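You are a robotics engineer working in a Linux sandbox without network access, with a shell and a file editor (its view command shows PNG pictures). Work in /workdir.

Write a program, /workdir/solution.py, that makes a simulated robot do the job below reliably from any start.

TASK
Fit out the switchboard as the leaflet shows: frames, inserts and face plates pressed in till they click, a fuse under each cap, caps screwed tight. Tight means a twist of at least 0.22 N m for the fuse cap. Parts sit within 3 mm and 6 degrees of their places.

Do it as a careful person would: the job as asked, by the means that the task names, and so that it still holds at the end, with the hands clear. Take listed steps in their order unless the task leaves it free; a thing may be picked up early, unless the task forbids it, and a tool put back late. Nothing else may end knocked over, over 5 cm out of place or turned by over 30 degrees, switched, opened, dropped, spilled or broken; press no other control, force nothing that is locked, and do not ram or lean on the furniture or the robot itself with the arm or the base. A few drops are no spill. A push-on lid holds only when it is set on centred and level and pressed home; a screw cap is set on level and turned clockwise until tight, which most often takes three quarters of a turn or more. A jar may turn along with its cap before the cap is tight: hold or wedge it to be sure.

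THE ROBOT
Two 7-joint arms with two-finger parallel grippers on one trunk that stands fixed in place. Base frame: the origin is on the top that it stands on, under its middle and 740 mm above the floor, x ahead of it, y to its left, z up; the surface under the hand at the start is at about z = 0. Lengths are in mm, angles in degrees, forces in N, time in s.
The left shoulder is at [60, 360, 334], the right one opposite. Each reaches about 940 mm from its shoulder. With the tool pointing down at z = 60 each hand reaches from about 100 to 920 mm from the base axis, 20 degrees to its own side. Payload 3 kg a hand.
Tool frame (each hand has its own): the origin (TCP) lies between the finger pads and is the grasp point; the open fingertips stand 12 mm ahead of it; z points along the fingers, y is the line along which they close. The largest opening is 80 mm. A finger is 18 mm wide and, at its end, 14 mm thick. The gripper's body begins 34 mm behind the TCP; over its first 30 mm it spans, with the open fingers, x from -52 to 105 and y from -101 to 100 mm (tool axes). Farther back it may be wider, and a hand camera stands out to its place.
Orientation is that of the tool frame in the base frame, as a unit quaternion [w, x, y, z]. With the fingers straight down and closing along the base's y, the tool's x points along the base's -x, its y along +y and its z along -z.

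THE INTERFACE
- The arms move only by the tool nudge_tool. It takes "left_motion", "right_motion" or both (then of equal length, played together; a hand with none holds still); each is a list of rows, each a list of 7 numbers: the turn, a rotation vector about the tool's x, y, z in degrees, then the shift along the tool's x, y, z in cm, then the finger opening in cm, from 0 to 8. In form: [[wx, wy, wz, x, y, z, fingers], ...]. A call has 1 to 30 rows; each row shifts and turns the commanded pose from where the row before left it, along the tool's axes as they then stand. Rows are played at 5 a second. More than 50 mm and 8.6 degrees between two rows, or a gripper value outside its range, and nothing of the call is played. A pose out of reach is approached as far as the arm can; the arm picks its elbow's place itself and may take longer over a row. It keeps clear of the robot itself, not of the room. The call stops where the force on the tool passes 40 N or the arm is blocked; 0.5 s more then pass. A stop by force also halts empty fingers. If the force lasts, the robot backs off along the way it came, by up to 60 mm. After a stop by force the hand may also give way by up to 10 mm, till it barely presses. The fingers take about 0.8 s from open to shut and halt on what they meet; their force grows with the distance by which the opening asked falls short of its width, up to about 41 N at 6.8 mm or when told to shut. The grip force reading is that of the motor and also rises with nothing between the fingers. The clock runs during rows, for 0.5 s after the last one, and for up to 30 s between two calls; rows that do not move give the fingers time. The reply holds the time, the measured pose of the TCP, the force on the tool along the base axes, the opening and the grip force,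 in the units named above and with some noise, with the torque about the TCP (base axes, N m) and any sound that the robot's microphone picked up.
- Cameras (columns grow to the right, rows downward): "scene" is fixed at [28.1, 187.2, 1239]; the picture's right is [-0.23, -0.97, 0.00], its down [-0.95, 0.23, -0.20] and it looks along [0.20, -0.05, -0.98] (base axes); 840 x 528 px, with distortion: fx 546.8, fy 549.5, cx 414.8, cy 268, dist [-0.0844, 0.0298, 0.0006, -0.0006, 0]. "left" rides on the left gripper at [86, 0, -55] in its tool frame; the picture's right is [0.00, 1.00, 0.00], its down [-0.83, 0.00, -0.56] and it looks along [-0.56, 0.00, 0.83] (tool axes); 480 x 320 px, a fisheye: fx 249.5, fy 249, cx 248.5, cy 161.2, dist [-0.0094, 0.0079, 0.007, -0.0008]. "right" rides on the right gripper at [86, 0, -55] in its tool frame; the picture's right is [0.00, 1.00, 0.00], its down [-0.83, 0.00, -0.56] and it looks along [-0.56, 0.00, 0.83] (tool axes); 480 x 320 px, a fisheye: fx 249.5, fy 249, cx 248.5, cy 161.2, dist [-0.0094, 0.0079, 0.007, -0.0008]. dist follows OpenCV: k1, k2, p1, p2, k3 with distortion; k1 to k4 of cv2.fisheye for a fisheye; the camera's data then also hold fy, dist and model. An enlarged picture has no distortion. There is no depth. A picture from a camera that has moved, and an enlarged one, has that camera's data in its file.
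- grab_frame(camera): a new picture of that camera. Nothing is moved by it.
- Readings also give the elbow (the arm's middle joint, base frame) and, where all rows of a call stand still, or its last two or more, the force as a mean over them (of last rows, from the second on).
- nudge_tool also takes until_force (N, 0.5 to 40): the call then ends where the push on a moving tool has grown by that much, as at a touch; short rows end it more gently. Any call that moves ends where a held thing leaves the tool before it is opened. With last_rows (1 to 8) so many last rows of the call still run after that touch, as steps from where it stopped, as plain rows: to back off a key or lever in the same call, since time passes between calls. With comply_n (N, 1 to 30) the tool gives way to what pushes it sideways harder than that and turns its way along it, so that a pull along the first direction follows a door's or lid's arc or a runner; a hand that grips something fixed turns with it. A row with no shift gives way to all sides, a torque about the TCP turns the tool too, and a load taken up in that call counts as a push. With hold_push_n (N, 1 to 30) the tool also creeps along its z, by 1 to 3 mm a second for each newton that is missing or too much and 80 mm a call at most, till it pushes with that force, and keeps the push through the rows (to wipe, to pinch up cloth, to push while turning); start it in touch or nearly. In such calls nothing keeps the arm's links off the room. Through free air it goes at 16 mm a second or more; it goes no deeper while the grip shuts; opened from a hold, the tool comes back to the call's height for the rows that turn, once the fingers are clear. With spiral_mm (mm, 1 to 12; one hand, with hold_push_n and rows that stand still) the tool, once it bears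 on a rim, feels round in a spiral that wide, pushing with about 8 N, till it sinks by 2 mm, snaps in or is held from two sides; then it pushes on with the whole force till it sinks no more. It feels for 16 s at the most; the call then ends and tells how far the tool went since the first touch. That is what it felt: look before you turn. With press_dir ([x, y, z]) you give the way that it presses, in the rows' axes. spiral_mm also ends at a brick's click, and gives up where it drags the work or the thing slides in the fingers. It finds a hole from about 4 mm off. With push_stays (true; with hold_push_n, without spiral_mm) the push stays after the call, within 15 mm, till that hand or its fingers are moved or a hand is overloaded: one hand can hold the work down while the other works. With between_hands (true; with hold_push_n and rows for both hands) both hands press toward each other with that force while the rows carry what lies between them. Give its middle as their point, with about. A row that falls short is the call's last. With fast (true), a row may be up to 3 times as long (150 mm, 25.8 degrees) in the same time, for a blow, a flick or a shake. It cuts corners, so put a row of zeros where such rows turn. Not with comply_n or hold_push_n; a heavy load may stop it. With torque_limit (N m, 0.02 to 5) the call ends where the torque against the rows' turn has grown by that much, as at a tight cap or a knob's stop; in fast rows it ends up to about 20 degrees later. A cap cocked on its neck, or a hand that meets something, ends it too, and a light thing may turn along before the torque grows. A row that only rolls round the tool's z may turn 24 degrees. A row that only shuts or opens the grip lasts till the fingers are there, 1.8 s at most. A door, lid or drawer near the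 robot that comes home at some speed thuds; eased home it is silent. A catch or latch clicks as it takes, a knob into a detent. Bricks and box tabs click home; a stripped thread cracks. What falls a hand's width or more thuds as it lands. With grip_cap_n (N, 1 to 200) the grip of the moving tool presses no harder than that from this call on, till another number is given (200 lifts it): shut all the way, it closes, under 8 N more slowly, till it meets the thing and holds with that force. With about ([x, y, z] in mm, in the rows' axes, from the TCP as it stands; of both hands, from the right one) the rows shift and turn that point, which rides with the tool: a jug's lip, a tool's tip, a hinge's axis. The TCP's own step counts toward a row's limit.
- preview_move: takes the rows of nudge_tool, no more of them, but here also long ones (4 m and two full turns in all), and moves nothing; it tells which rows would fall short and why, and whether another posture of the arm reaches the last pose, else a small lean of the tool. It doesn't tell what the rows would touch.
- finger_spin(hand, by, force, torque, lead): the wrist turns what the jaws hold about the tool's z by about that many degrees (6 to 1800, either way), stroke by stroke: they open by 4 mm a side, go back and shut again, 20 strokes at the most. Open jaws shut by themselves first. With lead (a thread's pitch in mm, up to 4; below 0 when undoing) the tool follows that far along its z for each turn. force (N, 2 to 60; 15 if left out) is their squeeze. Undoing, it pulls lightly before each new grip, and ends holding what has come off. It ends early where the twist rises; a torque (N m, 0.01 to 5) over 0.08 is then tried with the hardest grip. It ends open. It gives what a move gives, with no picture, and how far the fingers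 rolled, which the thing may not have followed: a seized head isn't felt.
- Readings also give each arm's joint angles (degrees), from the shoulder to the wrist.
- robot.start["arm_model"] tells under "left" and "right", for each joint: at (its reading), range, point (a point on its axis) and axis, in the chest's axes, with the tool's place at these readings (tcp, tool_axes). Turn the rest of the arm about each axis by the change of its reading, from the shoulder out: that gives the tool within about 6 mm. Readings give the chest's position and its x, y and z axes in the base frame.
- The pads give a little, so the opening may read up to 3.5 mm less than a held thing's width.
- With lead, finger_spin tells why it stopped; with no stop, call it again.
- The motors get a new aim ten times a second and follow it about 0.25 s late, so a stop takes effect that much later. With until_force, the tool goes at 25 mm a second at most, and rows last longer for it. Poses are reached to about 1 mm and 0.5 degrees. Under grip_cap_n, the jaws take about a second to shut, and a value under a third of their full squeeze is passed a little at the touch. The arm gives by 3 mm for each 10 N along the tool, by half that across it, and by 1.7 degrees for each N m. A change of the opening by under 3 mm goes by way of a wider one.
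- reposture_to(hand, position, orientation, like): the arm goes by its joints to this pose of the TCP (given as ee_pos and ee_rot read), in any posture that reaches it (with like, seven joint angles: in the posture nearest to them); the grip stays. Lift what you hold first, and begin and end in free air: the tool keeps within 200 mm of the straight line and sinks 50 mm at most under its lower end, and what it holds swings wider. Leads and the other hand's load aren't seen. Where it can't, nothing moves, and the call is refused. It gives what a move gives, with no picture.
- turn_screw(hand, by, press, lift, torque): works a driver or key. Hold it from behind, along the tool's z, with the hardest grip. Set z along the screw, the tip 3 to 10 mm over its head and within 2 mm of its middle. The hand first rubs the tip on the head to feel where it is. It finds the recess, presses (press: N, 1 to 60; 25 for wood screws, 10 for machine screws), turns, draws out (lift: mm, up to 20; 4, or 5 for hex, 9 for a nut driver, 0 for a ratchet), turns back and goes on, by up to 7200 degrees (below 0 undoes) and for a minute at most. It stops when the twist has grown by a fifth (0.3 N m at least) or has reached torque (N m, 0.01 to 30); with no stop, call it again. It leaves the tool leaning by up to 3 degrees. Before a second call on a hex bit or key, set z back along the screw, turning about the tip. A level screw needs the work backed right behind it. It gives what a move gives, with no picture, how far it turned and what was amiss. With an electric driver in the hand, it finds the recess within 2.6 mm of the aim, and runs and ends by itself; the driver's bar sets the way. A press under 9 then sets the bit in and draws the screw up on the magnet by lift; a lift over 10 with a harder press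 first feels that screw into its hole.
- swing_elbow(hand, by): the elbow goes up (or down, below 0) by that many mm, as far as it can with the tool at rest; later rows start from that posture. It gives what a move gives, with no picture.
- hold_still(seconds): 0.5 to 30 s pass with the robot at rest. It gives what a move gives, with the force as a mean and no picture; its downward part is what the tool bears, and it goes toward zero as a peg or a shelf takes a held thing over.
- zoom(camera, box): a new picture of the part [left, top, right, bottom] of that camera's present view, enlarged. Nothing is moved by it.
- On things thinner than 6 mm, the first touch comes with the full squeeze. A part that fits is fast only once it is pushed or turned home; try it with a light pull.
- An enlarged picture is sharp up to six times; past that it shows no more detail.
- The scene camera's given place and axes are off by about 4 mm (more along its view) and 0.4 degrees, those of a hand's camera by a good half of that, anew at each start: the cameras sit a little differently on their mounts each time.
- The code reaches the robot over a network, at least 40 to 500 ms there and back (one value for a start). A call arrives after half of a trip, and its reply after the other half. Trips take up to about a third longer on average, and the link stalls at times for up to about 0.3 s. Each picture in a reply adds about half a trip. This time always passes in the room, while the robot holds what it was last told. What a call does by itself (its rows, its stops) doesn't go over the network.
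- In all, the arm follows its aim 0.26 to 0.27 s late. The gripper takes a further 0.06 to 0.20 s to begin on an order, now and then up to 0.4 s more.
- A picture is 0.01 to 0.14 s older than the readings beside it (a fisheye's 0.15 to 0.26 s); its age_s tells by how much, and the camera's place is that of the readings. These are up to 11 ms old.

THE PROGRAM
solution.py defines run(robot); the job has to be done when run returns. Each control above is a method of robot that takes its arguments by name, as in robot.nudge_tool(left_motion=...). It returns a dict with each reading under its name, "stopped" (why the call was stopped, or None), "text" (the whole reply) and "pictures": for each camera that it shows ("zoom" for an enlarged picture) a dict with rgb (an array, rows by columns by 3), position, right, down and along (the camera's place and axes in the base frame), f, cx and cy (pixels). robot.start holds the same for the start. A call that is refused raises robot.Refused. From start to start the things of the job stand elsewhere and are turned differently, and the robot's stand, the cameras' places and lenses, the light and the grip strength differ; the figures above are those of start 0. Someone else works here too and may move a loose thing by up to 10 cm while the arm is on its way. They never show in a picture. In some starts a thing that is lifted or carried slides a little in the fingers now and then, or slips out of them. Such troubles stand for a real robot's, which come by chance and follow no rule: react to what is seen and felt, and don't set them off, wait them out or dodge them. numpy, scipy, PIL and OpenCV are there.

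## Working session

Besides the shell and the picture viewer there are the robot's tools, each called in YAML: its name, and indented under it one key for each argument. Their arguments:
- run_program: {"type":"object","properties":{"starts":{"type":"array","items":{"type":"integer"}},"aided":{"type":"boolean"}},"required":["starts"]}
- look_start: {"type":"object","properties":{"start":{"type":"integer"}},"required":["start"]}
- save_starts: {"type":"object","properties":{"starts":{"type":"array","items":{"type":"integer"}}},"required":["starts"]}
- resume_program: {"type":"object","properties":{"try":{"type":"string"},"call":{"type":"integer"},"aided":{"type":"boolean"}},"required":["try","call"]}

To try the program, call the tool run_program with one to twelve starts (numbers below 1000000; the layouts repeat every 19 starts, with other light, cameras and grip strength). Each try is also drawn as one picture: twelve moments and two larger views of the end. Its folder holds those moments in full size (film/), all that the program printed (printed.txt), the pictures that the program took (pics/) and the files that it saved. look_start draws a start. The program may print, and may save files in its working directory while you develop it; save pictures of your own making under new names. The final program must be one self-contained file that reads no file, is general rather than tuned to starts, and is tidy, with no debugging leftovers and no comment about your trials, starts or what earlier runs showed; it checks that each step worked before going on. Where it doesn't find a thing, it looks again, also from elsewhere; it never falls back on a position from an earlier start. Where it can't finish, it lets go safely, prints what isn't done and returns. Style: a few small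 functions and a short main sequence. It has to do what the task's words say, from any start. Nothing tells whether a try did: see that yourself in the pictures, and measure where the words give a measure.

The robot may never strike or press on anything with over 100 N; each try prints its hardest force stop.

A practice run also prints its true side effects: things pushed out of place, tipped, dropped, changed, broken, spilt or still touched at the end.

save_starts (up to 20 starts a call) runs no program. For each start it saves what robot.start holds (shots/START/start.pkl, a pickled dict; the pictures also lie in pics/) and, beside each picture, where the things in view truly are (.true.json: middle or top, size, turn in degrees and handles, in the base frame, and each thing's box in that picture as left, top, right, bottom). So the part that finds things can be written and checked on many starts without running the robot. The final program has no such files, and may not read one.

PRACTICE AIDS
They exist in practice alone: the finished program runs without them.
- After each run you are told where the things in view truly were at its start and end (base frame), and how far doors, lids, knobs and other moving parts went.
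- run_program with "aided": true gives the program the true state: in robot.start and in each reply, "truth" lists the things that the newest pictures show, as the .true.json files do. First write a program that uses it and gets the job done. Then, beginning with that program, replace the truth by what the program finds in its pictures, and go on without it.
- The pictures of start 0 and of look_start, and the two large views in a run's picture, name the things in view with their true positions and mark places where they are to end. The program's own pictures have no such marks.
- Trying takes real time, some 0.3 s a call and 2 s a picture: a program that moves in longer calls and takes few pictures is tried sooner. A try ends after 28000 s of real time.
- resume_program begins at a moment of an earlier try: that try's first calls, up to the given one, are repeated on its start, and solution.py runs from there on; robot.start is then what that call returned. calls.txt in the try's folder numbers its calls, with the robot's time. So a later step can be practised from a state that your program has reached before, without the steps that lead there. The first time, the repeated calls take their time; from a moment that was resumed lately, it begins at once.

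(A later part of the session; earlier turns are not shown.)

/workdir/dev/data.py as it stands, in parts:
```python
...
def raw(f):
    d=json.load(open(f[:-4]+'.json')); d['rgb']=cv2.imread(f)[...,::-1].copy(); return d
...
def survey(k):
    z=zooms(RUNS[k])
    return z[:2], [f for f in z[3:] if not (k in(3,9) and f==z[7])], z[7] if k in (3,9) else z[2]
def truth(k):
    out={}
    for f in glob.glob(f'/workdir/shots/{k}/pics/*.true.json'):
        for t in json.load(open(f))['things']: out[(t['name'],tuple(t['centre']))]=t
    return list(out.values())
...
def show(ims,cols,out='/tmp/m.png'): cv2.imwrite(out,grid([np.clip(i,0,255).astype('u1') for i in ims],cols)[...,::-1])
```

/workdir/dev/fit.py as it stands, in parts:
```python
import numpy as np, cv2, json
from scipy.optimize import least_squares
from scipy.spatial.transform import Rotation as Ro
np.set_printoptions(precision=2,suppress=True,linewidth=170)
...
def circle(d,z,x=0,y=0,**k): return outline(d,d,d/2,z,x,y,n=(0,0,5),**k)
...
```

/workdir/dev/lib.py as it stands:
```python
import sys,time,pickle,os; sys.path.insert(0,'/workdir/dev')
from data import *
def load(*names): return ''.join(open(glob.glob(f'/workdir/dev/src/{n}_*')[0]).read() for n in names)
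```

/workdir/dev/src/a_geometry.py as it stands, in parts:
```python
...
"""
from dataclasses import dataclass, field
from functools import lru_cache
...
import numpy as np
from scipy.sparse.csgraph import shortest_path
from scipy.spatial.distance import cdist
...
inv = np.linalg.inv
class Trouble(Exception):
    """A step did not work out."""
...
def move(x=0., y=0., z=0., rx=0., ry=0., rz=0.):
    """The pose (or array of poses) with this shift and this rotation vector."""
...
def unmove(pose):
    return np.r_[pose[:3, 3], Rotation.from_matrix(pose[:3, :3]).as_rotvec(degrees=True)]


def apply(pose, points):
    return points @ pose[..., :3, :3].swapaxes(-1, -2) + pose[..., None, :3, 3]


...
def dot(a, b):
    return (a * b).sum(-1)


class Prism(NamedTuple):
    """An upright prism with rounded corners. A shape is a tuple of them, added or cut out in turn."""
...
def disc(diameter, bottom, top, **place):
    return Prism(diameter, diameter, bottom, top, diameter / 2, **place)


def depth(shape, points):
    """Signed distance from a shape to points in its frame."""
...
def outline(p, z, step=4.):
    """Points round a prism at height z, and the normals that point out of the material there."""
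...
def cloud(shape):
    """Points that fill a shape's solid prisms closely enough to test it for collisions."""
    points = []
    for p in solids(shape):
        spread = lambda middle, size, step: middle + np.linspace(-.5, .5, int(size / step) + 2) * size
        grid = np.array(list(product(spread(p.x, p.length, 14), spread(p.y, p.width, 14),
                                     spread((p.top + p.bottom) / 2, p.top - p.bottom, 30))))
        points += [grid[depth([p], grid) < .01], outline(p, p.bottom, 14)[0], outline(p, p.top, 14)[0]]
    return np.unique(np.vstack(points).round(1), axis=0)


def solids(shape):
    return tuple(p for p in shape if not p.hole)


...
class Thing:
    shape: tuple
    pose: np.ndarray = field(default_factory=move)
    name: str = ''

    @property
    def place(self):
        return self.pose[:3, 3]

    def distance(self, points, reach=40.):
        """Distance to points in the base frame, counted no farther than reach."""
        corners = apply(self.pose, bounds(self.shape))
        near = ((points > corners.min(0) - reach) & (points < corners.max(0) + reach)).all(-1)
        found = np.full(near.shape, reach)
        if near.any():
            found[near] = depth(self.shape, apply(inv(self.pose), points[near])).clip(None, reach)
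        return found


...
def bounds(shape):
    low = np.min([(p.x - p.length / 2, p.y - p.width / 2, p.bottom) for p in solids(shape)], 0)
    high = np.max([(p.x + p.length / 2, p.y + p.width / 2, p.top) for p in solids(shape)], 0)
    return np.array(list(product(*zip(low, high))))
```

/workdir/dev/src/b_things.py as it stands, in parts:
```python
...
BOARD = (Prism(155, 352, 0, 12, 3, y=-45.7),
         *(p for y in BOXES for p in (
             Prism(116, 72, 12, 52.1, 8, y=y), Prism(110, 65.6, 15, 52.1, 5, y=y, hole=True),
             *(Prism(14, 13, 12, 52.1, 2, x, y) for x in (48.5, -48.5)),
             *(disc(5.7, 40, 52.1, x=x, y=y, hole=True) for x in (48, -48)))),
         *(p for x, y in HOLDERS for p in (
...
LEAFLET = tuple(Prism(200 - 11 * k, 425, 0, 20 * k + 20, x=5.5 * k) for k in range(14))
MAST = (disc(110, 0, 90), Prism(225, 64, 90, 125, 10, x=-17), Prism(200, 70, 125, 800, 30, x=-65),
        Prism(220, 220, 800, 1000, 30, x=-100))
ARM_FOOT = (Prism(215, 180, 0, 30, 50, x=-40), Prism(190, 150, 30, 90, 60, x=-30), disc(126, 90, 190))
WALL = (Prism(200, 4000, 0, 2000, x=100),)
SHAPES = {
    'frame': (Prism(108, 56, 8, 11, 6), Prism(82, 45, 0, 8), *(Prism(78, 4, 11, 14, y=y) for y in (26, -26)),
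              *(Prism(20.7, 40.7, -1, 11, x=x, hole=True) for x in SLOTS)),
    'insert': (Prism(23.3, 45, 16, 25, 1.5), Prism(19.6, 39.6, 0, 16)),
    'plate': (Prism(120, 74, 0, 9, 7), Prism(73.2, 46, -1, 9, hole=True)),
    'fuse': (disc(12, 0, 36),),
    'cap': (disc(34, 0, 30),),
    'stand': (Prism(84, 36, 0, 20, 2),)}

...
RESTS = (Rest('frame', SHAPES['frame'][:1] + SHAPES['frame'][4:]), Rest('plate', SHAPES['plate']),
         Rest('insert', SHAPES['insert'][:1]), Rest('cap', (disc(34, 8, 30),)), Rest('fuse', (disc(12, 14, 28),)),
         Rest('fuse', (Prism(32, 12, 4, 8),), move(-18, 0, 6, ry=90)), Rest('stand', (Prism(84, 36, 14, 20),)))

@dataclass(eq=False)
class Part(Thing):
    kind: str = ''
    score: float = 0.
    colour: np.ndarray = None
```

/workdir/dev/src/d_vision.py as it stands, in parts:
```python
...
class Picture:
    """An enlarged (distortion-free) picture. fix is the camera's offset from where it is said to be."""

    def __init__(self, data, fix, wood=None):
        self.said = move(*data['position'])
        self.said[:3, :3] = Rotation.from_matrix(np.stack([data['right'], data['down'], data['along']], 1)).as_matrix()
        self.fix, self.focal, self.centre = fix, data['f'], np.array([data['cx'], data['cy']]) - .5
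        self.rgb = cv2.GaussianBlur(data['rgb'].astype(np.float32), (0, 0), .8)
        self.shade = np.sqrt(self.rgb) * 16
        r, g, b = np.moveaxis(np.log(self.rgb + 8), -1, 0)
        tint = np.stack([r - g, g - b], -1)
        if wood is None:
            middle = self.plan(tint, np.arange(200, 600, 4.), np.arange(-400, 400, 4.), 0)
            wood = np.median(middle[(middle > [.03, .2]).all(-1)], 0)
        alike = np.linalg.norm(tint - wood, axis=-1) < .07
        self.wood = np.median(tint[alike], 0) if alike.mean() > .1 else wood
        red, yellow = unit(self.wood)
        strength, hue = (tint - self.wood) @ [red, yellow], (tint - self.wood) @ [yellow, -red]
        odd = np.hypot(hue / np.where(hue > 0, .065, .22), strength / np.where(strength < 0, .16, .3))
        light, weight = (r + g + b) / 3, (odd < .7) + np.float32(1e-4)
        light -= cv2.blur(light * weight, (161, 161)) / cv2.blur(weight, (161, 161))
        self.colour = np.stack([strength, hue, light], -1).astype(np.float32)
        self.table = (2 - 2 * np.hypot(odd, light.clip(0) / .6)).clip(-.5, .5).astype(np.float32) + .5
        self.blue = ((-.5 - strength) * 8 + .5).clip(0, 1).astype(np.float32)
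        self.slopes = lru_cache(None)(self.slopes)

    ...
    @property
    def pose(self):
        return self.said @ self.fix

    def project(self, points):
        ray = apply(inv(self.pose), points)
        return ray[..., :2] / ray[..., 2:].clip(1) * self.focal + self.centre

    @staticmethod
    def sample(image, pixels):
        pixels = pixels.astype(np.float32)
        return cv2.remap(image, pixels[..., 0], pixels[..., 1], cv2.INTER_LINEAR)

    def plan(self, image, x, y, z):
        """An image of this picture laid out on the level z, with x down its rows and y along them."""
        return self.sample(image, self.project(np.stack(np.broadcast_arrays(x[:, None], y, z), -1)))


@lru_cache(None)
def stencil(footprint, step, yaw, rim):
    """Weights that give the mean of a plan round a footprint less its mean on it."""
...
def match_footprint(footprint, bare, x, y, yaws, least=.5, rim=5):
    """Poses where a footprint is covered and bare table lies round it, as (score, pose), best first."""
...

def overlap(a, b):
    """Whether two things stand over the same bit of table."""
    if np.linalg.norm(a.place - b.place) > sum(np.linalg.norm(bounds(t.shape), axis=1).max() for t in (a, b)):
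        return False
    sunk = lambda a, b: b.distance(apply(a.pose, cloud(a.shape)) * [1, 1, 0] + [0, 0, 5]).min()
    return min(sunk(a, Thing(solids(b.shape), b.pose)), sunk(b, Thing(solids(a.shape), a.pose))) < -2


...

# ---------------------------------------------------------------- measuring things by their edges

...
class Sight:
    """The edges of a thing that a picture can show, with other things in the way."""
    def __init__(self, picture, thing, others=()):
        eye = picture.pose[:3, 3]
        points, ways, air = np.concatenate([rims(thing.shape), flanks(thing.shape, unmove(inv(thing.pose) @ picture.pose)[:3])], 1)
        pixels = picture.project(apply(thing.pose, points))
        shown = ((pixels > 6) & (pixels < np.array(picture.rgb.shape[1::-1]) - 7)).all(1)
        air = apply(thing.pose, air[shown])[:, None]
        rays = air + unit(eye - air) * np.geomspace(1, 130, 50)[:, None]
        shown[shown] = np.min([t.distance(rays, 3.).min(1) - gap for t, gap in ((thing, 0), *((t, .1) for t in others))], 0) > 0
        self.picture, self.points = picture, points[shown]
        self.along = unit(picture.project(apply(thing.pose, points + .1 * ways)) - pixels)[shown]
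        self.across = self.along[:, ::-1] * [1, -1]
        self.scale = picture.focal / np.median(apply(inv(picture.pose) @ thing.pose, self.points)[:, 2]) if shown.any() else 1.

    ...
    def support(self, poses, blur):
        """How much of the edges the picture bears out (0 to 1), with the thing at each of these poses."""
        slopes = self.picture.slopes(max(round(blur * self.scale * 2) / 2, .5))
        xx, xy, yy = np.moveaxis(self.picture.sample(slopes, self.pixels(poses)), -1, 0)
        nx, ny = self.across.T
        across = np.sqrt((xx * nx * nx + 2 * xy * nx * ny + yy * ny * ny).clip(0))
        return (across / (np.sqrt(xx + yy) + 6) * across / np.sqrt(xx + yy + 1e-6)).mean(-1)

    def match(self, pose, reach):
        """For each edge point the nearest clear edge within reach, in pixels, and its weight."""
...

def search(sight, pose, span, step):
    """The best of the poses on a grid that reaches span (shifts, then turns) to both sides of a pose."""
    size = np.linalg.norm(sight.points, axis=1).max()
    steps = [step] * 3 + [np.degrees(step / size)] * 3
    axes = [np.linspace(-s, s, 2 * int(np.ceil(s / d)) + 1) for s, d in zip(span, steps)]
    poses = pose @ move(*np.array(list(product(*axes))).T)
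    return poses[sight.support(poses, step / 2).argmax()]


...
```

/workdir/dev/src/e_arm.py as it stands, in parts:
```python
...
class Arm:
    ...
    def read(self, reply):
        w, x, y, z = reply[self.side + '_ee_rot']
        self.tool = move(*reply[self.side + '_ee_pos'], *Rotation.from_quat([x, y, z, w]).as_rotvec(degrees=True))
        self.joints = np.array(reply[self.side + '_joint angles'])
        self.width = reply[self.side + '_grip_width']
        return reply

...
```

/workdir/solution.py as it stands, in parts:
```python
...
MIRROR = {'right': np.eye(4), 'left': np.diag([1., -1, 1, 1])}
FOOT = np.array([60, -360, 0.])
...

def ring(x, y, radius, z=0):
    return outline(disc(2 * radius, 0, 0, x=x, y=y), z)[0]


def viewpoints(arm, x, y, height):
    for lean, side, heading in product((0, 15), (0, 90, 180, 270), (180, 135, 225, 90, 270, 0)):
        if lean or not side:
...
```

View /tmp/m.png

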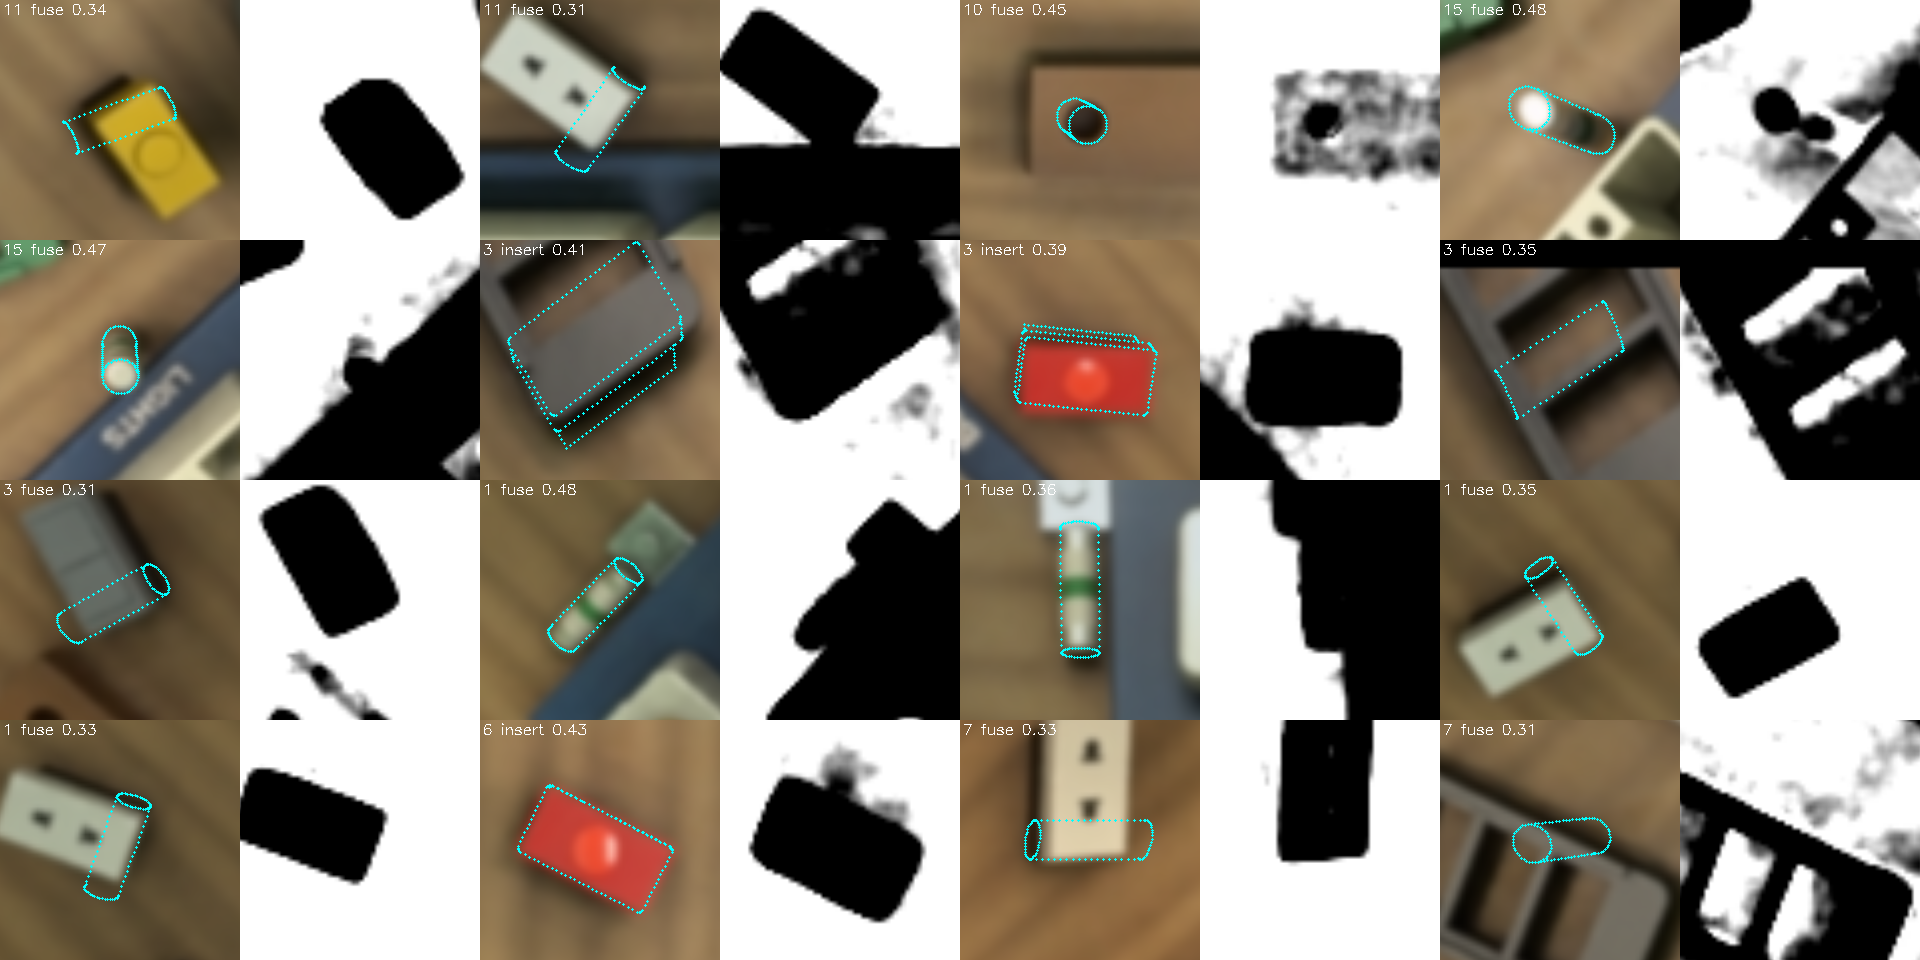

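```bash
cd /workdir; grep -n -A12 "def table_grid\|def table_extent" solution.py | head -40
python - <<'E'
p='dev/src/a_geometry.py'; s=open(p).read()
s=s.replace('''from scipy.sparse.csgraph''','''from scipy.optimize import least_squares
from scipy.sparse.csgraph''')
s=s.replace('''    """Points that fill a shape's solid prisms closely enough to test it for collisions."""''','''    """Points that fill a shape closely enough to test it for collisions."""''')
s=s.replace('''    return np.unique(np.vstack(points).round(1), axis=0)
''','''    points = np.unique(np.vstack(points).round(1), axis=0)
    return points[depth(shape, points) < .2]
''')
s=s.replace('''    pose: np.ndarray = field(default_factory=move)
    name: str = ''

    @property
    def place(self):
        return self.pose[:3, 3]
''','''    pose: np.ndarray = field(default_factory=move)

    @property
    def corners(self):
        return apply(self.pose, bounds(self.shape))

    @property
    def middle(self):
        return self.corners.mean(0)

    @property
    def points(self):
        return apply(self.pose, cloud(self.shape))
''')
s=s.replace('''        corners = apply(self.pose, bounds(self.shape))
        near =''','''        corners = self.corners
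        near =''')
s=s.replace('''@lru_cache(None)
def cloud(shape):''','''def ring(x, y, radius, z=0):
    return apply(move(x, y, z), outline(disc(2 * radius, 0, 0), 0, 10)[0])


@lru_cache(None)
def cloud(shape):''')
s=s.replace("from dataclasses import dataclass, field","from dataclasses import dataclass, field, replace")
open(p,'w').write(s)

p='dev/src/b_things.py'; s=open(p).read()
s=s[:s.index('@dataclass(eq=False)\nclass Part')]+'''@dataclass(eq=False)
class Part(Thing):
    """colour is that of its top beside the table's: strength, hue, lightness, and the darkness of marks on it."""
    kind: str = ''
    score: float = 0.
    colour: tuple = (0, 0, 0, 0)

    @property
    def name(self):
        strength, hue, light, marks = self.colour
        if self.kind == 'frame':
            return 'green frame' if hue < -.28 else 'grey frame' if light > 0 else 'black frame'
        if self.kind == 'insert':
            return ('pilot lamp' if hue > .3 else 'bell push' if strength > .1 else 'blank' if light < -.3
                    else 'socket' if marks > .5 else 'switch')
        return self.kind

    @property
    def round(self):
        return self.kind in ('fuse', 'cap')


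'''
s=s.replace("""    'stand': (Prism(84, 36, 0, 20, 2),)}""","""    'stand': (Prism(84, 36, 0, 20, 2), *(disc(13, 4, 20, x=x, hole=True) for x in (22, -22)))}""")
open(p,'w').write(s)

p='dev/src/d_vision.py'; s=open(p).read()
a=s.index("        odd = np.hypot(hue"); b=s.index("        self.blue =")
s=s[:a]+'''        odd = np.hypot(hue / np.where(hue > 0, .055, .22), strength / np.where(strength < 0, .16, .3))
        light, weight = (r + g + b) / 3, (odd < .7) + np.float32(1e-4)
        bright = (light - cv2.blur(light * weight, (161, 161)) / cv2.blur(weight, (161, 161))).clip(0)
        odd = np.hypot(odd / (cv2.dilate(odd, np.ones((7, 7))) / 2.5).clip(1), bright / .6)
        self.colour = np.stack([strength, hue, light], -1).astype(np.float32)
        self.table = (2.5 - 2 * odd).clip(0, 1).astype(np.float32)
'''+s[b:]
s=s.replace('''    def plan(self, image, x, y, z):''','''    def at(self, image, points):
        return self.sample(image, self.project(points)[None])[0]

    def plan(self, image, x, y, z):''')
a=s.index("def overlap(a, b)"); b=s.index("# ---------------------------------------------------------------- measuring")
s=s[:a]+s[b:]
a=s.index("def search(")
s=s[:a]+'''def search(sight, pose, pivot, span, step):
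    """The best pose on a grid that reaches span (shifts, then turns, about the pivot's axes) to both sides."""
    local = inv(pivot) @ pose
    size = np.linalg.norm(apply(local, sight.points), axis=1).max()
    steps = [step] * 3 + [np.degrees(step / size)] * 3
    axes = [np.linspace(-s, s, 2 * int(np.ceil(s / d)) + 1) if s >= 1 else [0] for s, d in zip(span, steps)]
    poses = pivot @ move(*np.array(list(product(*axes))).T) @ local
    return poses[sight.support(poses, step / 2).argmax()]


def settle(sights, poses, pivot, spread):
    """The move of things as a group, expected within spread about the pivot, that lays their edges on the picture's."""
    x, motion = np.zeros(6), lambda x: pivot @ move(*x) @ inv(pivot)
    for reach in (1.5, 1., .6, .6):
        matches = [sight.match(motion(x) @ pose, reach) for sight, pose in zip(sights, poses)]

        def misses(x):
            return np.concatenate([dot(s.pixels(motion(x) @ pose) - pixels, s.across) / s.scale * weight / (reach / 3)
                                   for s, pose, (pixels, weight) in zip(sights, poses, matches)])

        for _ in range(3):
            miss = misses(x)
            slopes = np.array([(misses(x + d) - miss) / 1e-3 for d in np.eye(6) * 1e-3])
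            trust, pull = .2 / (1 + miss ** 2), 1 / np.square(spread).clip(1e-4)
            x = x - np.linalg.solve(slopes * trust @ slopes.T + np.diag(pull), slopes @ (trust * miss) + pull * x)
    return motion(x)


def measure(picture, thing, others, pivot, span):
    """Where a thing is, within span of where it was thought to be, and how well the picture bears that out."""
    pose, span = thing.pose, np.array(span)
    for step, limit in ((span[:3].max() / 5, span), (.8, np.minimum(span, 2.4))):
        sight = Sight(picture, Thing(thing.shape, pose), others)
        if len(sight.points) < 12:
            return thing.pose, 0.
        pose = search(sight, pose, pivot, limit, max(step, .8))
    pose = settle([sight], [pose], pivot, np.minimum(span, 2)) @ pose
    return pose, sight.support(pose[None], .3)[0]
'''
open(p,'w').write(s)
E
cat > dev/src/e_room.py <<'E'
# ---------------------------------------------------------------- keeping track of the room

def overlap(a, b):
    """Whether two things stand over the same bit of table."""
    sunk = lambda a, b: Thing(solids(b.shape), b.pose).distance(a.points * [1, 1, 0] + [0, 0, 5]).min()
    return np.linalg.norm(a.middle - b.middle) < 140 and min(sunk(a, b), sunk(b, a)) < -2


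def colour_of(picture, part):
    face = bounds(part.shape)[-1] * {'frame': (.85, .5, .8), 'plate': (.8, .5, 1)}.get(part.kind, (.5, .7, 1))
    strength, hue, light = np.median(picture.at(picture.colour, apply(part.pose, face * [
        (x, y, 1) for x in (1, -1) for y in (1, .8, -.8, -1)])), 0)
    darkest = picture.at(picture.colour, apply(part.pose, face * [(0, y, 1) for y in np.arange(-1, 1, .05)]))[:, 2].min()
    around = np.vstack([ring(*part.middle[:2], np.hypot(*face[:2]) + away) for away in (25, 35, 45)])
    around = around[picture.at(picture.table, around) > .8]
    wood = np.median(picture.at(picture.colour, around)[:, 2]) if len(around) > 5 else -np.inf
    return strength, hue, light - wood, light - darkest


def spot(picture, x, y, reach):
    """All that has the footprint of a part within reach of a point of the table."""
    bare = np.maximum(picture.table, picture.blue)
    for rest in RESTS:
        face = rest.footprint[0]
        step = int(np.clip(min(face.length, face.width) / 8, 2, 4))
        ticks = np.arange(-reach - face.length, reach + face.length, step)
        plan = np.maximum(*(picture.plan(bare, x + ticks, y + ticks, z) for z in (face.bottom, face.top)))
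        yaws = (0,) if face.length == 2 * face.radius else range(0, 180, 10 if face.length > 60 else 15)
        for score, pose in match_footprint(rest.footprint, plan, x + ticks, y + ticks, yaws):
            if abs(pose[:2, 3] - [x, y]).max() < reach:
                yield Part(SHAPES[rest.kind], pose @ rest.pose, rest.kind, score)


def slack(part, shift, turn):
    """The pivot and the span for measuring a part that rests on the table."""
    return move(*part.middle), (shift, shift, 0, 0, 0, 0 if part.round and part.pose[2, 2] > .9 else turn)


class Room:
    """All that stands on and round the table. Hands travel above the level floor."""

    def __init__(self):
        self.fixed = [Thing(MAST), *(Thing(ARM_FOOT, MIRROR[side] @ move(*FOOT)) for side in MIRROR)]
        self.loose, self.fitted, self.board, self.table = [], [], None, None
        self.floor = LEAFLET[-1].top

    def __iter__(self):
        return iter(self.fixed + self.fitted + self.loose)

    def find_table(self, pictures):
        """Find the table's corners; walls may stand behind its far edge and beside its left one."""
        x, y = np.arange(-100, 1100, 5.), np.arange(-1200, 1200, 5.)
        top = np.max([p.plan(p.table, x, y, 0) for p in pictures], 0) > .5
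        rows, columns = np.nonzero(cv2.morphologyEx(top.astype(np.uint8), cv2.MORPH_OPEN, np.ones((11, 11))))
        if len(rows) < top.size / 8:
            raise Trouble('the table is not to be seen')
        self.table = np.array([[x[0], y[columns.min()]], [x[rows.max()], y[columns.max()]]])
        far, left = self.table[1] + 20
        self.fixed += [Thing(WALL, move(far)), Thing(WALL, move(0, left, rz=90))]

    def find_furniture(self, pictures):
        """Find the board and the leaflet; False if the pictures do not show both."""
        x, y = (np.arange(low, high, 4.) for low, high in self.table.T)
        blue = np.max([p.plan(p.blue, x, y, 12) for p in pictures], 0)
        bare = np.max([p.plan(p.table, x, y, 3) for p in pictures], 0)
        base = (BOARD[0], *(p._replace(hole=True) for p in solids(BOARD) if p.bottom == 12))
        boards = match_footprint(base, 1 - blue, x, y, range(0, 360, 3), .3, 12)
        leaflets = match_footprint(LEAFLET[:1], bare, x, y, range(-44, 45, 2), .3, 20)
        if boards and leaflets:
            board = Thing(BOARD, boards[0][1])
            picture = max(pictures, key=lambda p: len(Sight(p, board).points))
            board.pose = measure(picture, board, (), board.pose, (12, 16, 0, 0, 0, 2))[0]
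            self.board, self.floor = board, SHAPES['cap'][0].top
            self.fixed += [board, Thing(tuple(p._replace(length=p.length + 12, width=p.width + 12) for p in LEAFLET), leaflets[0][1])]
        return self.board is not None

    def update(self, picture, x, y, reach):
        """Note the loose parts that a picture shows round a point, forget those that are gone, and return the former."""
        self.loose = [p for p in self.loose if picture.at(picture.table, p.points).mean() < .9 or p.kind == 'stand']
        rank = lambda part: part.score + bounds(part.shape)[-1, 1] / 100
        seen = []
        for part in spot(picture, x, y, reach):
            foot = part.middle * [1, 1, 0]
            on_table = ((foot[:2] > self.table[0]) & (foot[:2] < self.table[1])).all()
            hidden = any(p.score > .5 and p.distance(np.linspace(part.middle, picture.pose[:3, 3], 150)).min() < 2
                         and p.kind != part.kind and rank(p) > rank(part) - .3 for p in seen)
            if on_table and not hidden and min(thing.distance(foot) for thing in self.fixed) > 2:
                sight = Sight(picture, part)
                if len(sight.points) > 12:
                    part.pose = search(sight, part.pose, *slack(part, 3, 9), 1.)
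                    part.score *= sight.support(part.pose[None], .5)[0]
                    part.colour = colour_of(picture, part)
                    seen += [part] * bool(part.score > .33 and (part.kind != 'fuse' or part.colour[2] > -.3))
        for part in sorted(seen, key=rank, reverse=True):
            rivals = [p for p in self.loose if overlap(p, part)]
            for twin in (p for p in rivals if p.kind == part.kind and np.linalg.norm(p.middle - part.middle) < 8):
                twin.colour = part.colour = min(twin.colour, part.colour, key=lambda colour: colour[2])
            if all(rank(part) > rank(p) - .15 * (p.kind == part.kind and p not in seen) for p in rivals):
                self.loose = [p for p in self.loose if p not in rivals] + [part]
        return [part for part in seen if part in self.loose]

    def gap(self, thing):
        """Least distance between a thing and all in the room."""
        points = thing.points
        return min(*(other.distance(points, 20.).min() for other in self),
                   *(thing.distance(part.points, 20.).min() for part in self.fitted + self.loose))


E
git mv 2>/dev/null; mv dev/src/e_arm.py dev/src/f_arm.py
cat > /tmp/t.py <<'E'
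from lib import *
from multiprocessing import Pool
exec(load(*'abcde'))
F=pickle.load(open('/tmp/found.pkl','rb'))
def one(k):
    t=time.time()
    ov,tiles,leaf=survey(k); ov=[Picture(raw(f),move()) for f in ov]
    pics=[Picture(raw(f),move(),ov[int(i<4)].wood) for i,f in enumerate(tiles)]
    ext,B,L,_=F[k]; room=Room(); room.find_table(ov); ok=room.find_furniture(pics); t1=time.time()
    line=f'{k} {room.table.ravel()[1:]-np.array(ext)[[1,0,2]]} {(unmove(room.board.pose)-unmove(B))[[0,1,5]].round(1)} {(unmove(room.fixed[-1].pose)-unmove(L))[[0,1,5]].round()}'
    cols=[]
    tr=truth(k)
    for p in pics:
        room.update(p,*p.pose[:2,3],270)
    for n in SHAPES:
        line+=' '+n+':'
        for o in sorted(room.loose,key=lambda o:-o.score):
            if o.kind!=n: continue
            m=[x for x in tr if np.hypot(*(o.middle[:2]-x['centre'][:2]))<14]; true=m[0]['name'] if m else None
            for x in m: x['hit']=o
            line+=' %s%d'%('*' if m else '',o.score*100)+('L' if abs(o.pose[2,2])<.5 else '')+(f'!{o.name}/{true}' if m and o.name.split()[0] not in true else '')
            cols.append((true or '?'+o.name,o.colour))
    print(line,'MISS',[(x['name'],x['centre']) for x in tr if 'hit' not in x],np.diff([t,t1,time.time()]).round(),flush=True)
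    return room,cols
with Pool(2) as P: out=P.map(one,range(19))
pickle.dump([o[0] for o in out],open('/tmp/rooms.pkl','wb'))
names={}
for r,cols in out:
    for n,c in cols: names.setdefault(n,[]).append(c)
for n,v in sorted(names.items()): print(n,len(v),np.min(v,0),np.median(v,0),np.max(v,0))
E
time dev/py /tmp/t.py
```

```text
257:def table_grid(x, y):
258-    return np.stack(np.broadcast_arrays(x[:, None], y, 0.), -1)
259-
260-
261:def table_extent(pictures):
262-    x, y = np.arange(-100, 1200, 10.), np.arange(-1300, 1300, 10.)
263-    wood = np.zeros((len(x), len(y)), np.uint8)
264-    for picture in pictures:
265-        r, g, b = np.moveaxis(picture.sample(picture.rgb, picture.project(table_grid(x, y))), -1, 0)
266-        wood |= (r > 1.08 * g) & (g > 1.15 * b)
267-    wood = cv2.morphologyEx(wood, cv2.MORPH_OPEN, np.ones((5, 5)))
268-    rows, columns = np.nonzero(wood)
269-    return x[rows.max()], y[columns.min()], y[columns.max()]
270-
271-
272-# ---------------------------------------------------------------- moving an arm
273-
0 [0. 0. 0.] [-0.1 -0.1  0.2] [-10.  -2.  -4.] frame: *64 64 *54 insert: *84 *80 *79 *78 *70 *69 *67 *61 *61 plate: *80 *73 *69 fuse: *53 *47 *34 cap: 62 55 stand: 49 MISS [] [24. 12.]
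3 [0. 5. 0.] [ 0.2  0.6 -0. ] [-1.  3.  0.] frame: *62 *59 insert: *84 *80 *79 *73 *71 *70 *69 *61 *58 39 plate: *83 *79 72 fuse: *70 *42 *34L!fuse/black mounting frame cap: 55 51 stand: 60 MISS [] [25. 11.]
4 [-5.  5.  5.] [-0.1 -0.7  0. ] [-2.  1.  0.] frame: *62 *59 *50 insert: *83 *82 *78 *77 *73 *71 *68 *68 *61 plate: *84 78 *77 fuse: *62 *51 cap: 67 61 stand: 51 MISS [] [12. 11.]
1 [0. 5. 0.] [-0.2 -0.2  0. ] [ 2. -2.  0.] frame: *72 *65 *53 insert: *82 *78 *73 *73 72 *71 *69 *68 64 33 plate: *82 *79 *75 fuse: *65 42 cap: 60 *59 stand: 58 MISS [('cartridge fuse', [370.0, 10.0, 6.0])] [13. 11.]
5 [0. 0. 0.] [-0.2 -0.   0.1] [ 0. -1.  0.] frame: *68 *65 *64!black frame/green mounting frame insert: *80 *79 *79 *75 *74 *73 *67 *66 *64 plate: 80 *76 *71 fuse: *73 *51 cap: 71 63 stand: 58 MISS [] [17. 11.]
2 [-5.  5.  5.] [-0.1  0.4  0.2] [-2.  0.  0.] frame: *65 *61 56 insert: *80 *76 *72 *71!blank/socket insert *69 *68 *63 *62 *61 plate: *80 *79 *74 fuse: *49 *36 cap: 56 52 stand: 60 MISS [] [18. 10.]
9 [-5.  0.  5.] [ 0.4 -0.1 -0.1] [-7. -2.  0.] frame: *65 *62 *57 insert: *79 *79 *77 *75 *71 *67 *65!blank/switch insert *61 *58 plate: *79 76 *70 fuse: *63 *51 cap: 62 60 stand: 61 MISS [] [14. 11.]
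6 [-5.  0.  5.] [ 0.1 -0.4 -0. ] [ 2. -2.  0.] frame: *66 *63 *57 insert: *79 *78 *77 *73 *72 *72 *69 *66 *52 plate: *70 67 *66 fuse: *86 *50 36L cap: 60 58 stand: 52 MISS [] [15. 10.]
7 [0. 0. 0.] [ 0.2 -0.2  0.1] [-3.  0.  2.] frame: *64 *59 *53 insert: *80 *77 *77 *73 *70 *69 *64 *63 *61 plate: *82 79 *77 fuse: *62 *53 37L cap: 65 57 stand: 61 MISS [] [13. 11.]
10 [-5.  5.  5.] [0.  0.9 0. ] [ 1. -2.  0.] frame: *53 *52 *50 insert: *80 *77 *76 *75 *72 *71 *70 *66 *66 plate: *83 *77 72 fuse: *69 *59 cap: 61 57 stand: 49 MISS [] [18. 12.]
8 [-5.  0.  5.] [ 0.2 -0.4  0.1] [-7. -2. -2.] frame: *70 *58 *53 insert: *79 *78 *77 *76 *75 *73 *69 *62 *56 plate: *82 78 *75 fuse: *64 *57 cap: 60 57 stand: 42 MISS [] [ 4. 12.]
11 [-5.  0.  5.] [-0.3  0.2 -0. ] [-5. -3. -2.] frame: *71 *61!black frame/green mounting frame *53 insert: *77 *75 *69 *69 *68 *58 *58 *57 plate: *87 *77 73 fuse: *80 *47 cap: 71 61 stand: 60 MISS [('bell push', [101.0, -12.0, 13.0])] [ 4. 13.]
12 [-5.  0.  5.] [-2.3  4.4 -0. ] [-1.  1.  0.] frame: 70 *58 *53 insert: *79 *75 *74 *73 *72 *69 *64!switch/blank insert *53 *51 plate: *86 *83 *69 fuse: *55 *54 cap: 54 39 stand: 54 MISS [] [ 6. 13.]
15 [-5.  5.  5.] [-0.   0.3  0. ] [-10.  -4.  -2.] frame: *60 *58 *57 insert: *80 *77 *75 *75 *69 *69 *67 *67 *60 plate: *74 73 *62 fuse: *59 *44 *44 cap: 58 56 stand: 52 MISS [] [ 5. 12.]
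13 [-5.  5.  5.] [0.1 0.8 0. ] [ 2. -1.  0.] frame: *67 *55 *49 insert: *78 *77 *73 *72!blank/bell push *70 *68 *67 *61 *56 plate: *76 *71 70 fuse: *62 *50 cap: 66 60 stand: 55 MISS [] [ 7. 12.]
16 [-5.  5.  0.] [-0.1 -0.1  0.1] [-2. -3.  0.] frame: *62 *62 *55 insert: *84 *77 *76 *76 *74 *70 *69 *63 *59 plate: *78 76 *72 fuse: *58 *50 cap: 59 59 stand: 57 MISS [] [ 3. 12.]
17 [-5.  0.  0.] [0.  0.2 0. ] [-5. -4.  0.] frame: *74 *60 *57 insert: *86 *79!blank/socket insert *78 *74 *71 *70 *66 *64 *59 plate: *81 *77 *75 fuse: 81 *47 cap: 65 59 stand: 50 MISS [] [17. 11.]
14 [-5.  0.  5.] [-0.1 -0.3  0.1] [ 1. -1.  0.] frame: *72 *60 *58 insert: *87 *78 *74 *74 *74 *72 *67 *63 *59 plate: *75 74 *68 fuse: *85 *51 cap: 63 62 stand: 53 MISS [] [20. 11.]
18 [-5.  5.  5.] [ 0.3  0.3 -0. ] [2. 0. 0.] frame: *69 *67 *48 insert: *80 *78 *76 *75 *74 *66 *64 *60 *59 plate: 86 *78 *74 fuse: *65 *64 cap: 60 60 stand: 52 MISS [] [28. 20.]
?black frame 1 [-0.34 -0.12 -0.36  0.56] [-0.34 -0.12 -0.36  0.56] [-0.34 -0.12 -0.36  0.56]
?blank 1 [-0.35 -0.06 -0.49  0.06] [-0.35 -0.06 -0.49  0.06] [-0.35 -0.06 -0.49  0.06]
?cap 37 [-0.12  0.   -4.68 -0.1 ] [ 0.18  0.28 -0.35  0.  ] [0.27 0.33 0.05 4.36]
?fuse 4 [-0.25 -0.06 -0.25  0.06] [-0.13  0.    0.02  0.08] [0.01 0.05 0.32 0.12]
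?grey frame 2 [-0.34 -0.15  0.29  0.84] [-0.33 -0.14  0.31  0.99] [-0.32 -0.12  0.34  1.14]
?plate 14 [-0.33 -0.16  0.11  0.5 ] [-0.32 -0.08  0.66  1.04] [-0.28 -0.03  0.71  1.44]
?socket 2 [-0.33 -0.09  0.33  0.54] [-0.32 -0.07  0.49  0.99] [-0.32 -0.05  0.65  1.43]
?stand 19 [-0.04  0.07 -0.23 -0.  ] [ 0.08  0.08 -0.2   0.03] [ 0.1   0.09 -0.07  0.07]
?switch 1 [-0.32  0.02 -0.19 -0.  ] [-0.32  0.02 -0.19 -0.  ] [-0.32  0.02 -0.19 -0.  ]
bell push 18 [ 0.   -0.64 -4.77  0.  ] [ 0.83 -0.4   0.05  0.21] [1.11 0.   0.26 0.33]
black mounting frame 18 [-0.37 -0.16 -2.32 -1.34] [-0.35 -0.09 -0.48  0.05] [-0.16  0.05  0.15  0.77]
blank insert 37 [-0.37 -0.18 -0.97 -0.  ] [-0.35 -0.09 -0.71  0.03] [-0.31 -0.01  0.14  3.88]
cartridge fuse 38 [-0.32 -0.2   0.02 -0.14] [-0.22 -0.06  0.31 -0.04] [-0.18  0.    0.41  0.11]
face plate 43 [-0.35 -0.1  -2.01 -1.54] [-0.32 -0.06  0.67  1.15] [-0.15 -0.03  0.72  2.66]
fuse cap 1 [ 0.19  0.31 -0.39  0.02] [ 0.19  0.31 -0.39  0.02] [ 0.19  0.31 -0.39  0.02]
green mounting frame 19 [-0.36 -0.74 -2.32 -1.32] [-0.25 -0.66 -0.17  0.41] [-0.12 -0.18  0.04  1.21]
grey mounting frame 17 [-0.36 -0.15  0.28  0.73] [-0.34 -0.11  0.31  1.  ] [-0.33 -0.03  0.4   1.63]
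pilot lamp 19 [ 0.01  0.74 -0.44  0.02] [ 0.21  0.93 -0.25  0.04] [ 0.41  1.01 -0.13  0.11]
socket insert 56 [-0.4  -0.1  -2.04  0.57] [-0.33 -0.05  0.65  1.11] [-0.16 -0.    0.76  2.76]
switch insert 38 [-0.41 -0.13 -2.22  0.06] [-0.39 -0.07  0.17  0.11] [-0.19  0.    0.41  2.53]
real	4m30.098s
user	4m45.949s
sys	2m44.046s
```

```bash
cd /workdir; cat > /tmp/v.py <<'E'
from lib import *
exec(load(*'abcde'))
R=pickle.load(open('/tmp/rooms.pkl','rb'))
ims=[]
for k,(x,y) in ((11,(101,-12)),(1,(370,10)),(12,(32,-230))):
    ov,tiles,leaf=survey(k); ov=[Picture(raw(f),move()) for f in ov]
    print(k,[(p.name,p.middle.round(),round(p.score,2)) for p in R[k].loose if p.kind=='fuse' or np.hypot(*(p.middle[:2]-[x,y]))<70])
    for i,f in enumerate(tiles):
        p=Picture(raw(f),move(),ov[int(i<4)].wood)
        if abs(p.pose[:2,3]-[x,y]).max()>270: continue
        t=np.arange(-60,60.,.5)
        ims+=[p.plan(p.rgb,x+t,y+t,8),np.maximum(p.plan(p.table,x+t,y+t,8),p.plan(p.blue,x+t,y+t,8))*255]
        for q in spot(p,x,y,25):
            s=Sight(p,q)
            if len(s.points)>12:
                q.pose=search(s,q.pose,*slack(q,3,9),1.)
                print('  ',i,q.kind,q.middle.round(),round(q.score,2),s.support(q.pose[None],.5).round(2),[f.distance(q.middle*[1,1,0]).round() for f in R[k].fixed])
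show(ims,6)
E
dev/py /tmp/v.py
```

```text
11 [('fuse', array([527.,  50.,  18.]), np.float64(0.8)), ('fuse', array([492., 205.,  18.]), np.float64(0.47))]
1 [('socket', array([356.,   9.,  12.]), np.float64(0.34)), ('fuse', array([384.,  10.,  18.]), np.float64(0.43)), ('fuse', array([255., 118.,  18.]), np.float64(0.66))]
   2 insert [349.   9.  12.] 0.62 [0.55] [np.float64(40.0), np.float64(40.0), np.float64(40.0), np.float64(40.0), np.float64(40.0), np.float64(0.0), np.float64(40.0)]
   2 cap [345.  13.  15.] 0.57 [0.38] [np.float64(40.0), np.float64(40.0), np.float64(40.0), np.float64(40.0), np.float64(40.0), np.float64(0.0), np.float64(40.0)]
   2 fuse [384.  10.  18.] 0.6 [0.71] [np.float64(40.0), np.float64(40.0), np.float64(40.0), np.float64(40.0), np.float64(40.0), np.float64(9.0), np.float64(40.0)]
   2 fuse [370.  13.   6.] 0.57 [0.6] [np.float64(40.0), np.float64(40.0), np.float64(40.0), np.float64(40.0), np.float64(40.0), np.float64(6.0), np.float64(40.0)]
   3 fuse [368.  10.  18.] 0.69 [0.68] [np.float64(40.0), np.float64(40.0), np.float64(40.0), np.float64(40.0), np.float64(40.0), np.float64(9.0), np.float64(40.0)]
   3 fuse [370.  10.   6.] 0.66 [0.64] [np.float64(40.0), np.float64(40.0), np.float64(40.0), np.float64(40.0), np.float64(40.0), np.float64(9.0), np.float64(40.0)]
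12 [('cap', array([  32., -230.,   15.]), np.float64(0.55)), ('fuse', array([399., 243.,  18.]), np.float64(0.55)), ('fuse', array([476., 198.,  18.]), np.float64(0.55))]
   3 insert [  34. -227.   12.] 0.71 [0.48] [np.float64(40.0), np.float64(40.0), np.float64(40.0), np.float64(40.0), np.float64(40.0), np.float64(40.0), np.float64(40.0)]
   3 cap [  32. -230.   15.] 0.87 [0.65] [np.float64(40.0), np.float64(40.0), np.float64(40.0), np.float64(40.0), np.float64(40.0), np.float64(40.0), np.float64(40.0)]
   3 fuse [  25. -249.    6.] 0.57 [0.34] [np.float64(40.0), np.float64(21.0), np.float64(40.0), np.float64(40.0), np.float64(40.0), np.float64(40.0), np.float64(40.0)]
   3 fuse [  42. -226.    6.] 0.52 [0.49] [np.float64(40.0), np.float64(40.0), np.float64(40.0), np.float64(40.0), np.float64(40.0), np.float64(40.0), np.float64(40.0)]
```

View /tmp/m.png

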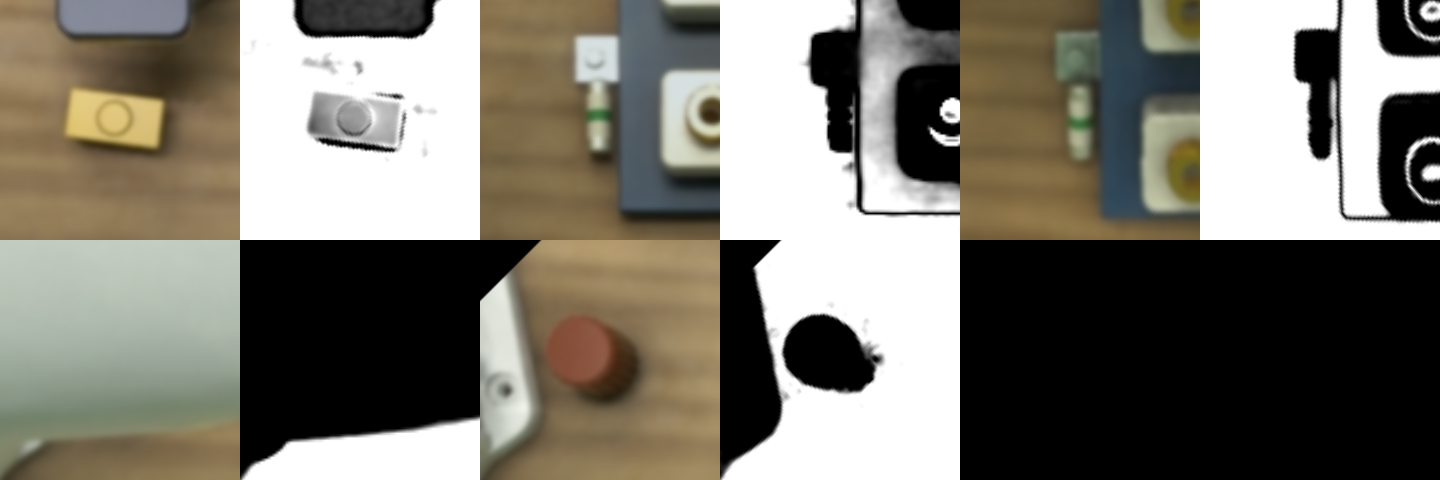

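```bash
cd /workdir; python - <<'E'
p='dev/src/d_vision.py'; s=open(p).read()
s=s.replace("bright / .6)","bright / .42)")
s=s.replace("def __init__(self, data, fix, wood=None):","def __init__(self, data, fix, fingers, wood=None):")
s=s.replace("""        self.fix, self.focal, self.centre = fix, data['f'], np.array([data['cx'], data['cy']]) - .5
""","""        self.fix, self.fingers = fix, fingers
        self.focal, self.centre = data['f'], np.array([data['cx'], data['cy']]) - .5
""")
s=s.replace("""    @staticmethod
    def sample(""","""    def holds(self, points):
        pixels = self.project(points)
        return ((pixels > 6) & (pixels < np.array(self.rgb.shape[1::-1]) - 7)).all(-1)

    @staticmethod
    def sample(""")
s=s.replace("""        pixels = picture.project(apply(thing.pose, points))
        shown = ((pixels > 6) & (pixels < np.array(picture.rgb.shape[1::-1]) - 7)).all(1)
""","""        pixels, shown = picture.project(apply(thing.pose, points)), picture.holds(apply(thing.pose, points))
""")
s=s.replace("""        shown[shown] = np.min([t.distance(rays, 3.).min(1) - gap for t, gap in ((thing, 0), *((t, .1) for t in others))], 0) > 0
""","""        shown[shown] = np.min([t.distance(rays, 3.).min(1) for t in (thing, picture.fingers, *others)], 0) > .05
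""")
s=s.replace("((span[:3].max() / 5, span), (.8, np.minimum(span, 2.4)))","((np.clip(span[0] / 4, .8, 2), span), (.8, np.minimum(span, 2.4)))")
s=s.replace("limit, max(step, .8))","limit, step)")
open(p,'w').write(s)
p='dev/src/e_room.py'; s=open(p).read()
a=s.index("    def update("); b=s.index("    def gap(")
s=s[:a]+'''    def has_place_for(self, part):
        foot = part.middle * [1, 1, 0]
        return (((foot[:2] > self.table[0]) & (foot[:2] < self.table[1])).all()
                and min(thing.distance(foot) for thing in self.fixed) > 2)

    def update(self, picture, x, y, reach):
        """Note the loose parts that a picture shows round a point, forget those that are gone, and return the former."""
        self.loose = [p for p in self.loose if picture.at(picture.table, p.points).mean() < .9 or p.kind == 'stand']
        seen = []
        for part in filter(self.has_place_for, spot(picture, x, y, reach)):
            if confirm(picture, part, [p for p in seen if part.kind == 'fuse' != p.kind and p.score > .45]):
                seen.append(part)
        rank = lambda part: part.score + bounds(part.shape)[-1, 1] / 100
        for part in sorted(seen, key=rank, reverse=True):
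            rivals = [p for p in self.loose if overlap(p, part)]
            for twin in (p for p in rivals if p.kind == part.kind and np.linalg.norm(p.middle - part.middle) < 8):
                twin.colour = part.colour = min(twin.colour, part.colour, key=lambda colour: colour[2])
            if all(rank(part) > rank(p) - .2 * (p.kind == part.kind and p not in seen) for p in rivals):
                self.loose = [p for p in self.loose if p not in rivals] + [part]
        return [part for part in seen if part in self.loose]

'''+s[b:]
s=s.replace('''class Room:''','''def confirm(picture, part, screens):
    """Check a footprint against the picture's edges and take its colour; False if it is hidden or no part."""
    rays = np.linspace(part.corners, picture.pose[:3, 3], 150)
    if (not picture.holds(part.corners).all() or picture.fingers.distance(rays).min() < 0
            or any(screen.distance(rays.mean(1)).min() < 2 for screen in screens)):
        return False
    sight = Sight(picture, part)
    part.pose = search(sight, part.pose, *slack(part, 3, 9), 1.)
    part.score *= sight.support(part.pose[None], .5)[0]
    part.colour = colour_of(picture, part)
    return part.score > .35 and (part.kind != 'fuse' or part.colour[2] > -.3)


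class Room:''')
s=s.replace("""    around = around[picture.at(picture.table, around) > .8]""","""    around = around[picture.at(picture.table, around) > .8]""")
open(p,'w').write(s)
E
cat >> dev/data.py <<'E'
E
cat >> dev/lib.py <<'E'
def pic(G,f,wood=None,opening=80,fix=None):
    d=raw(f); move=G['move']; said=move(*d['position']); said[:3,:3]=np.stack([d['right'],d['down'],d['along']],1)
    cam=move(86,0,-55,ry=-34.2)@move(rz=90)
    return G['Picture'](d,move() if fix is None else fix,G['Thing'](G['hand'](opening)[:4],said@np.linalg.inv(cam)),wood)
E
sed -i 's/Picture(raw(f),move())/pic(globals(),f)/; s/Picture(raw(f),move(),ov/pic(globals(),f,ov/' /tmp/t.py
sed -i 's/^with Pool(2) as P: out=P.map(one,range(19))/out=list(map(one,range(19)))/' /tmp/t.py
(dev/py /tmp/t.py > /tmp/t.out 2>&1 &)
cat > /tmp/v.py <<'E'
from lib import *
exec(load(*'abcde'))
ims=[]
for k,i in ((2,4),(2,3),(2,7),(12,3),(4,4),(9,3),(9,7),(3,3)):
    ov,tiles,leaf=survey(k); p=pic(globals(),tiles[i],np.array([.3,.4]))
    im=p.rgb.copy()
    for t in (Thing(ARM_FOOT,move(60,360)),Thing(ARM_FOOT,move(60,-360)),Thing(MAST[:2])):
        for q,col in zip(t.shape,((255,0,0),(0,255,0),(0,0,255),(255,255,0))):
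            for z in (q.bottom,q.top):
                for u in p.project(apply(t.pose,outline(q,z,6)[0])): cv2.circle(im,tuple(u.astype(int).tolist()),1,col,-1)
    ims.append(im)
show(ims,4)
E
dev/py /tmp/v.py
```

```text
(no output)
```

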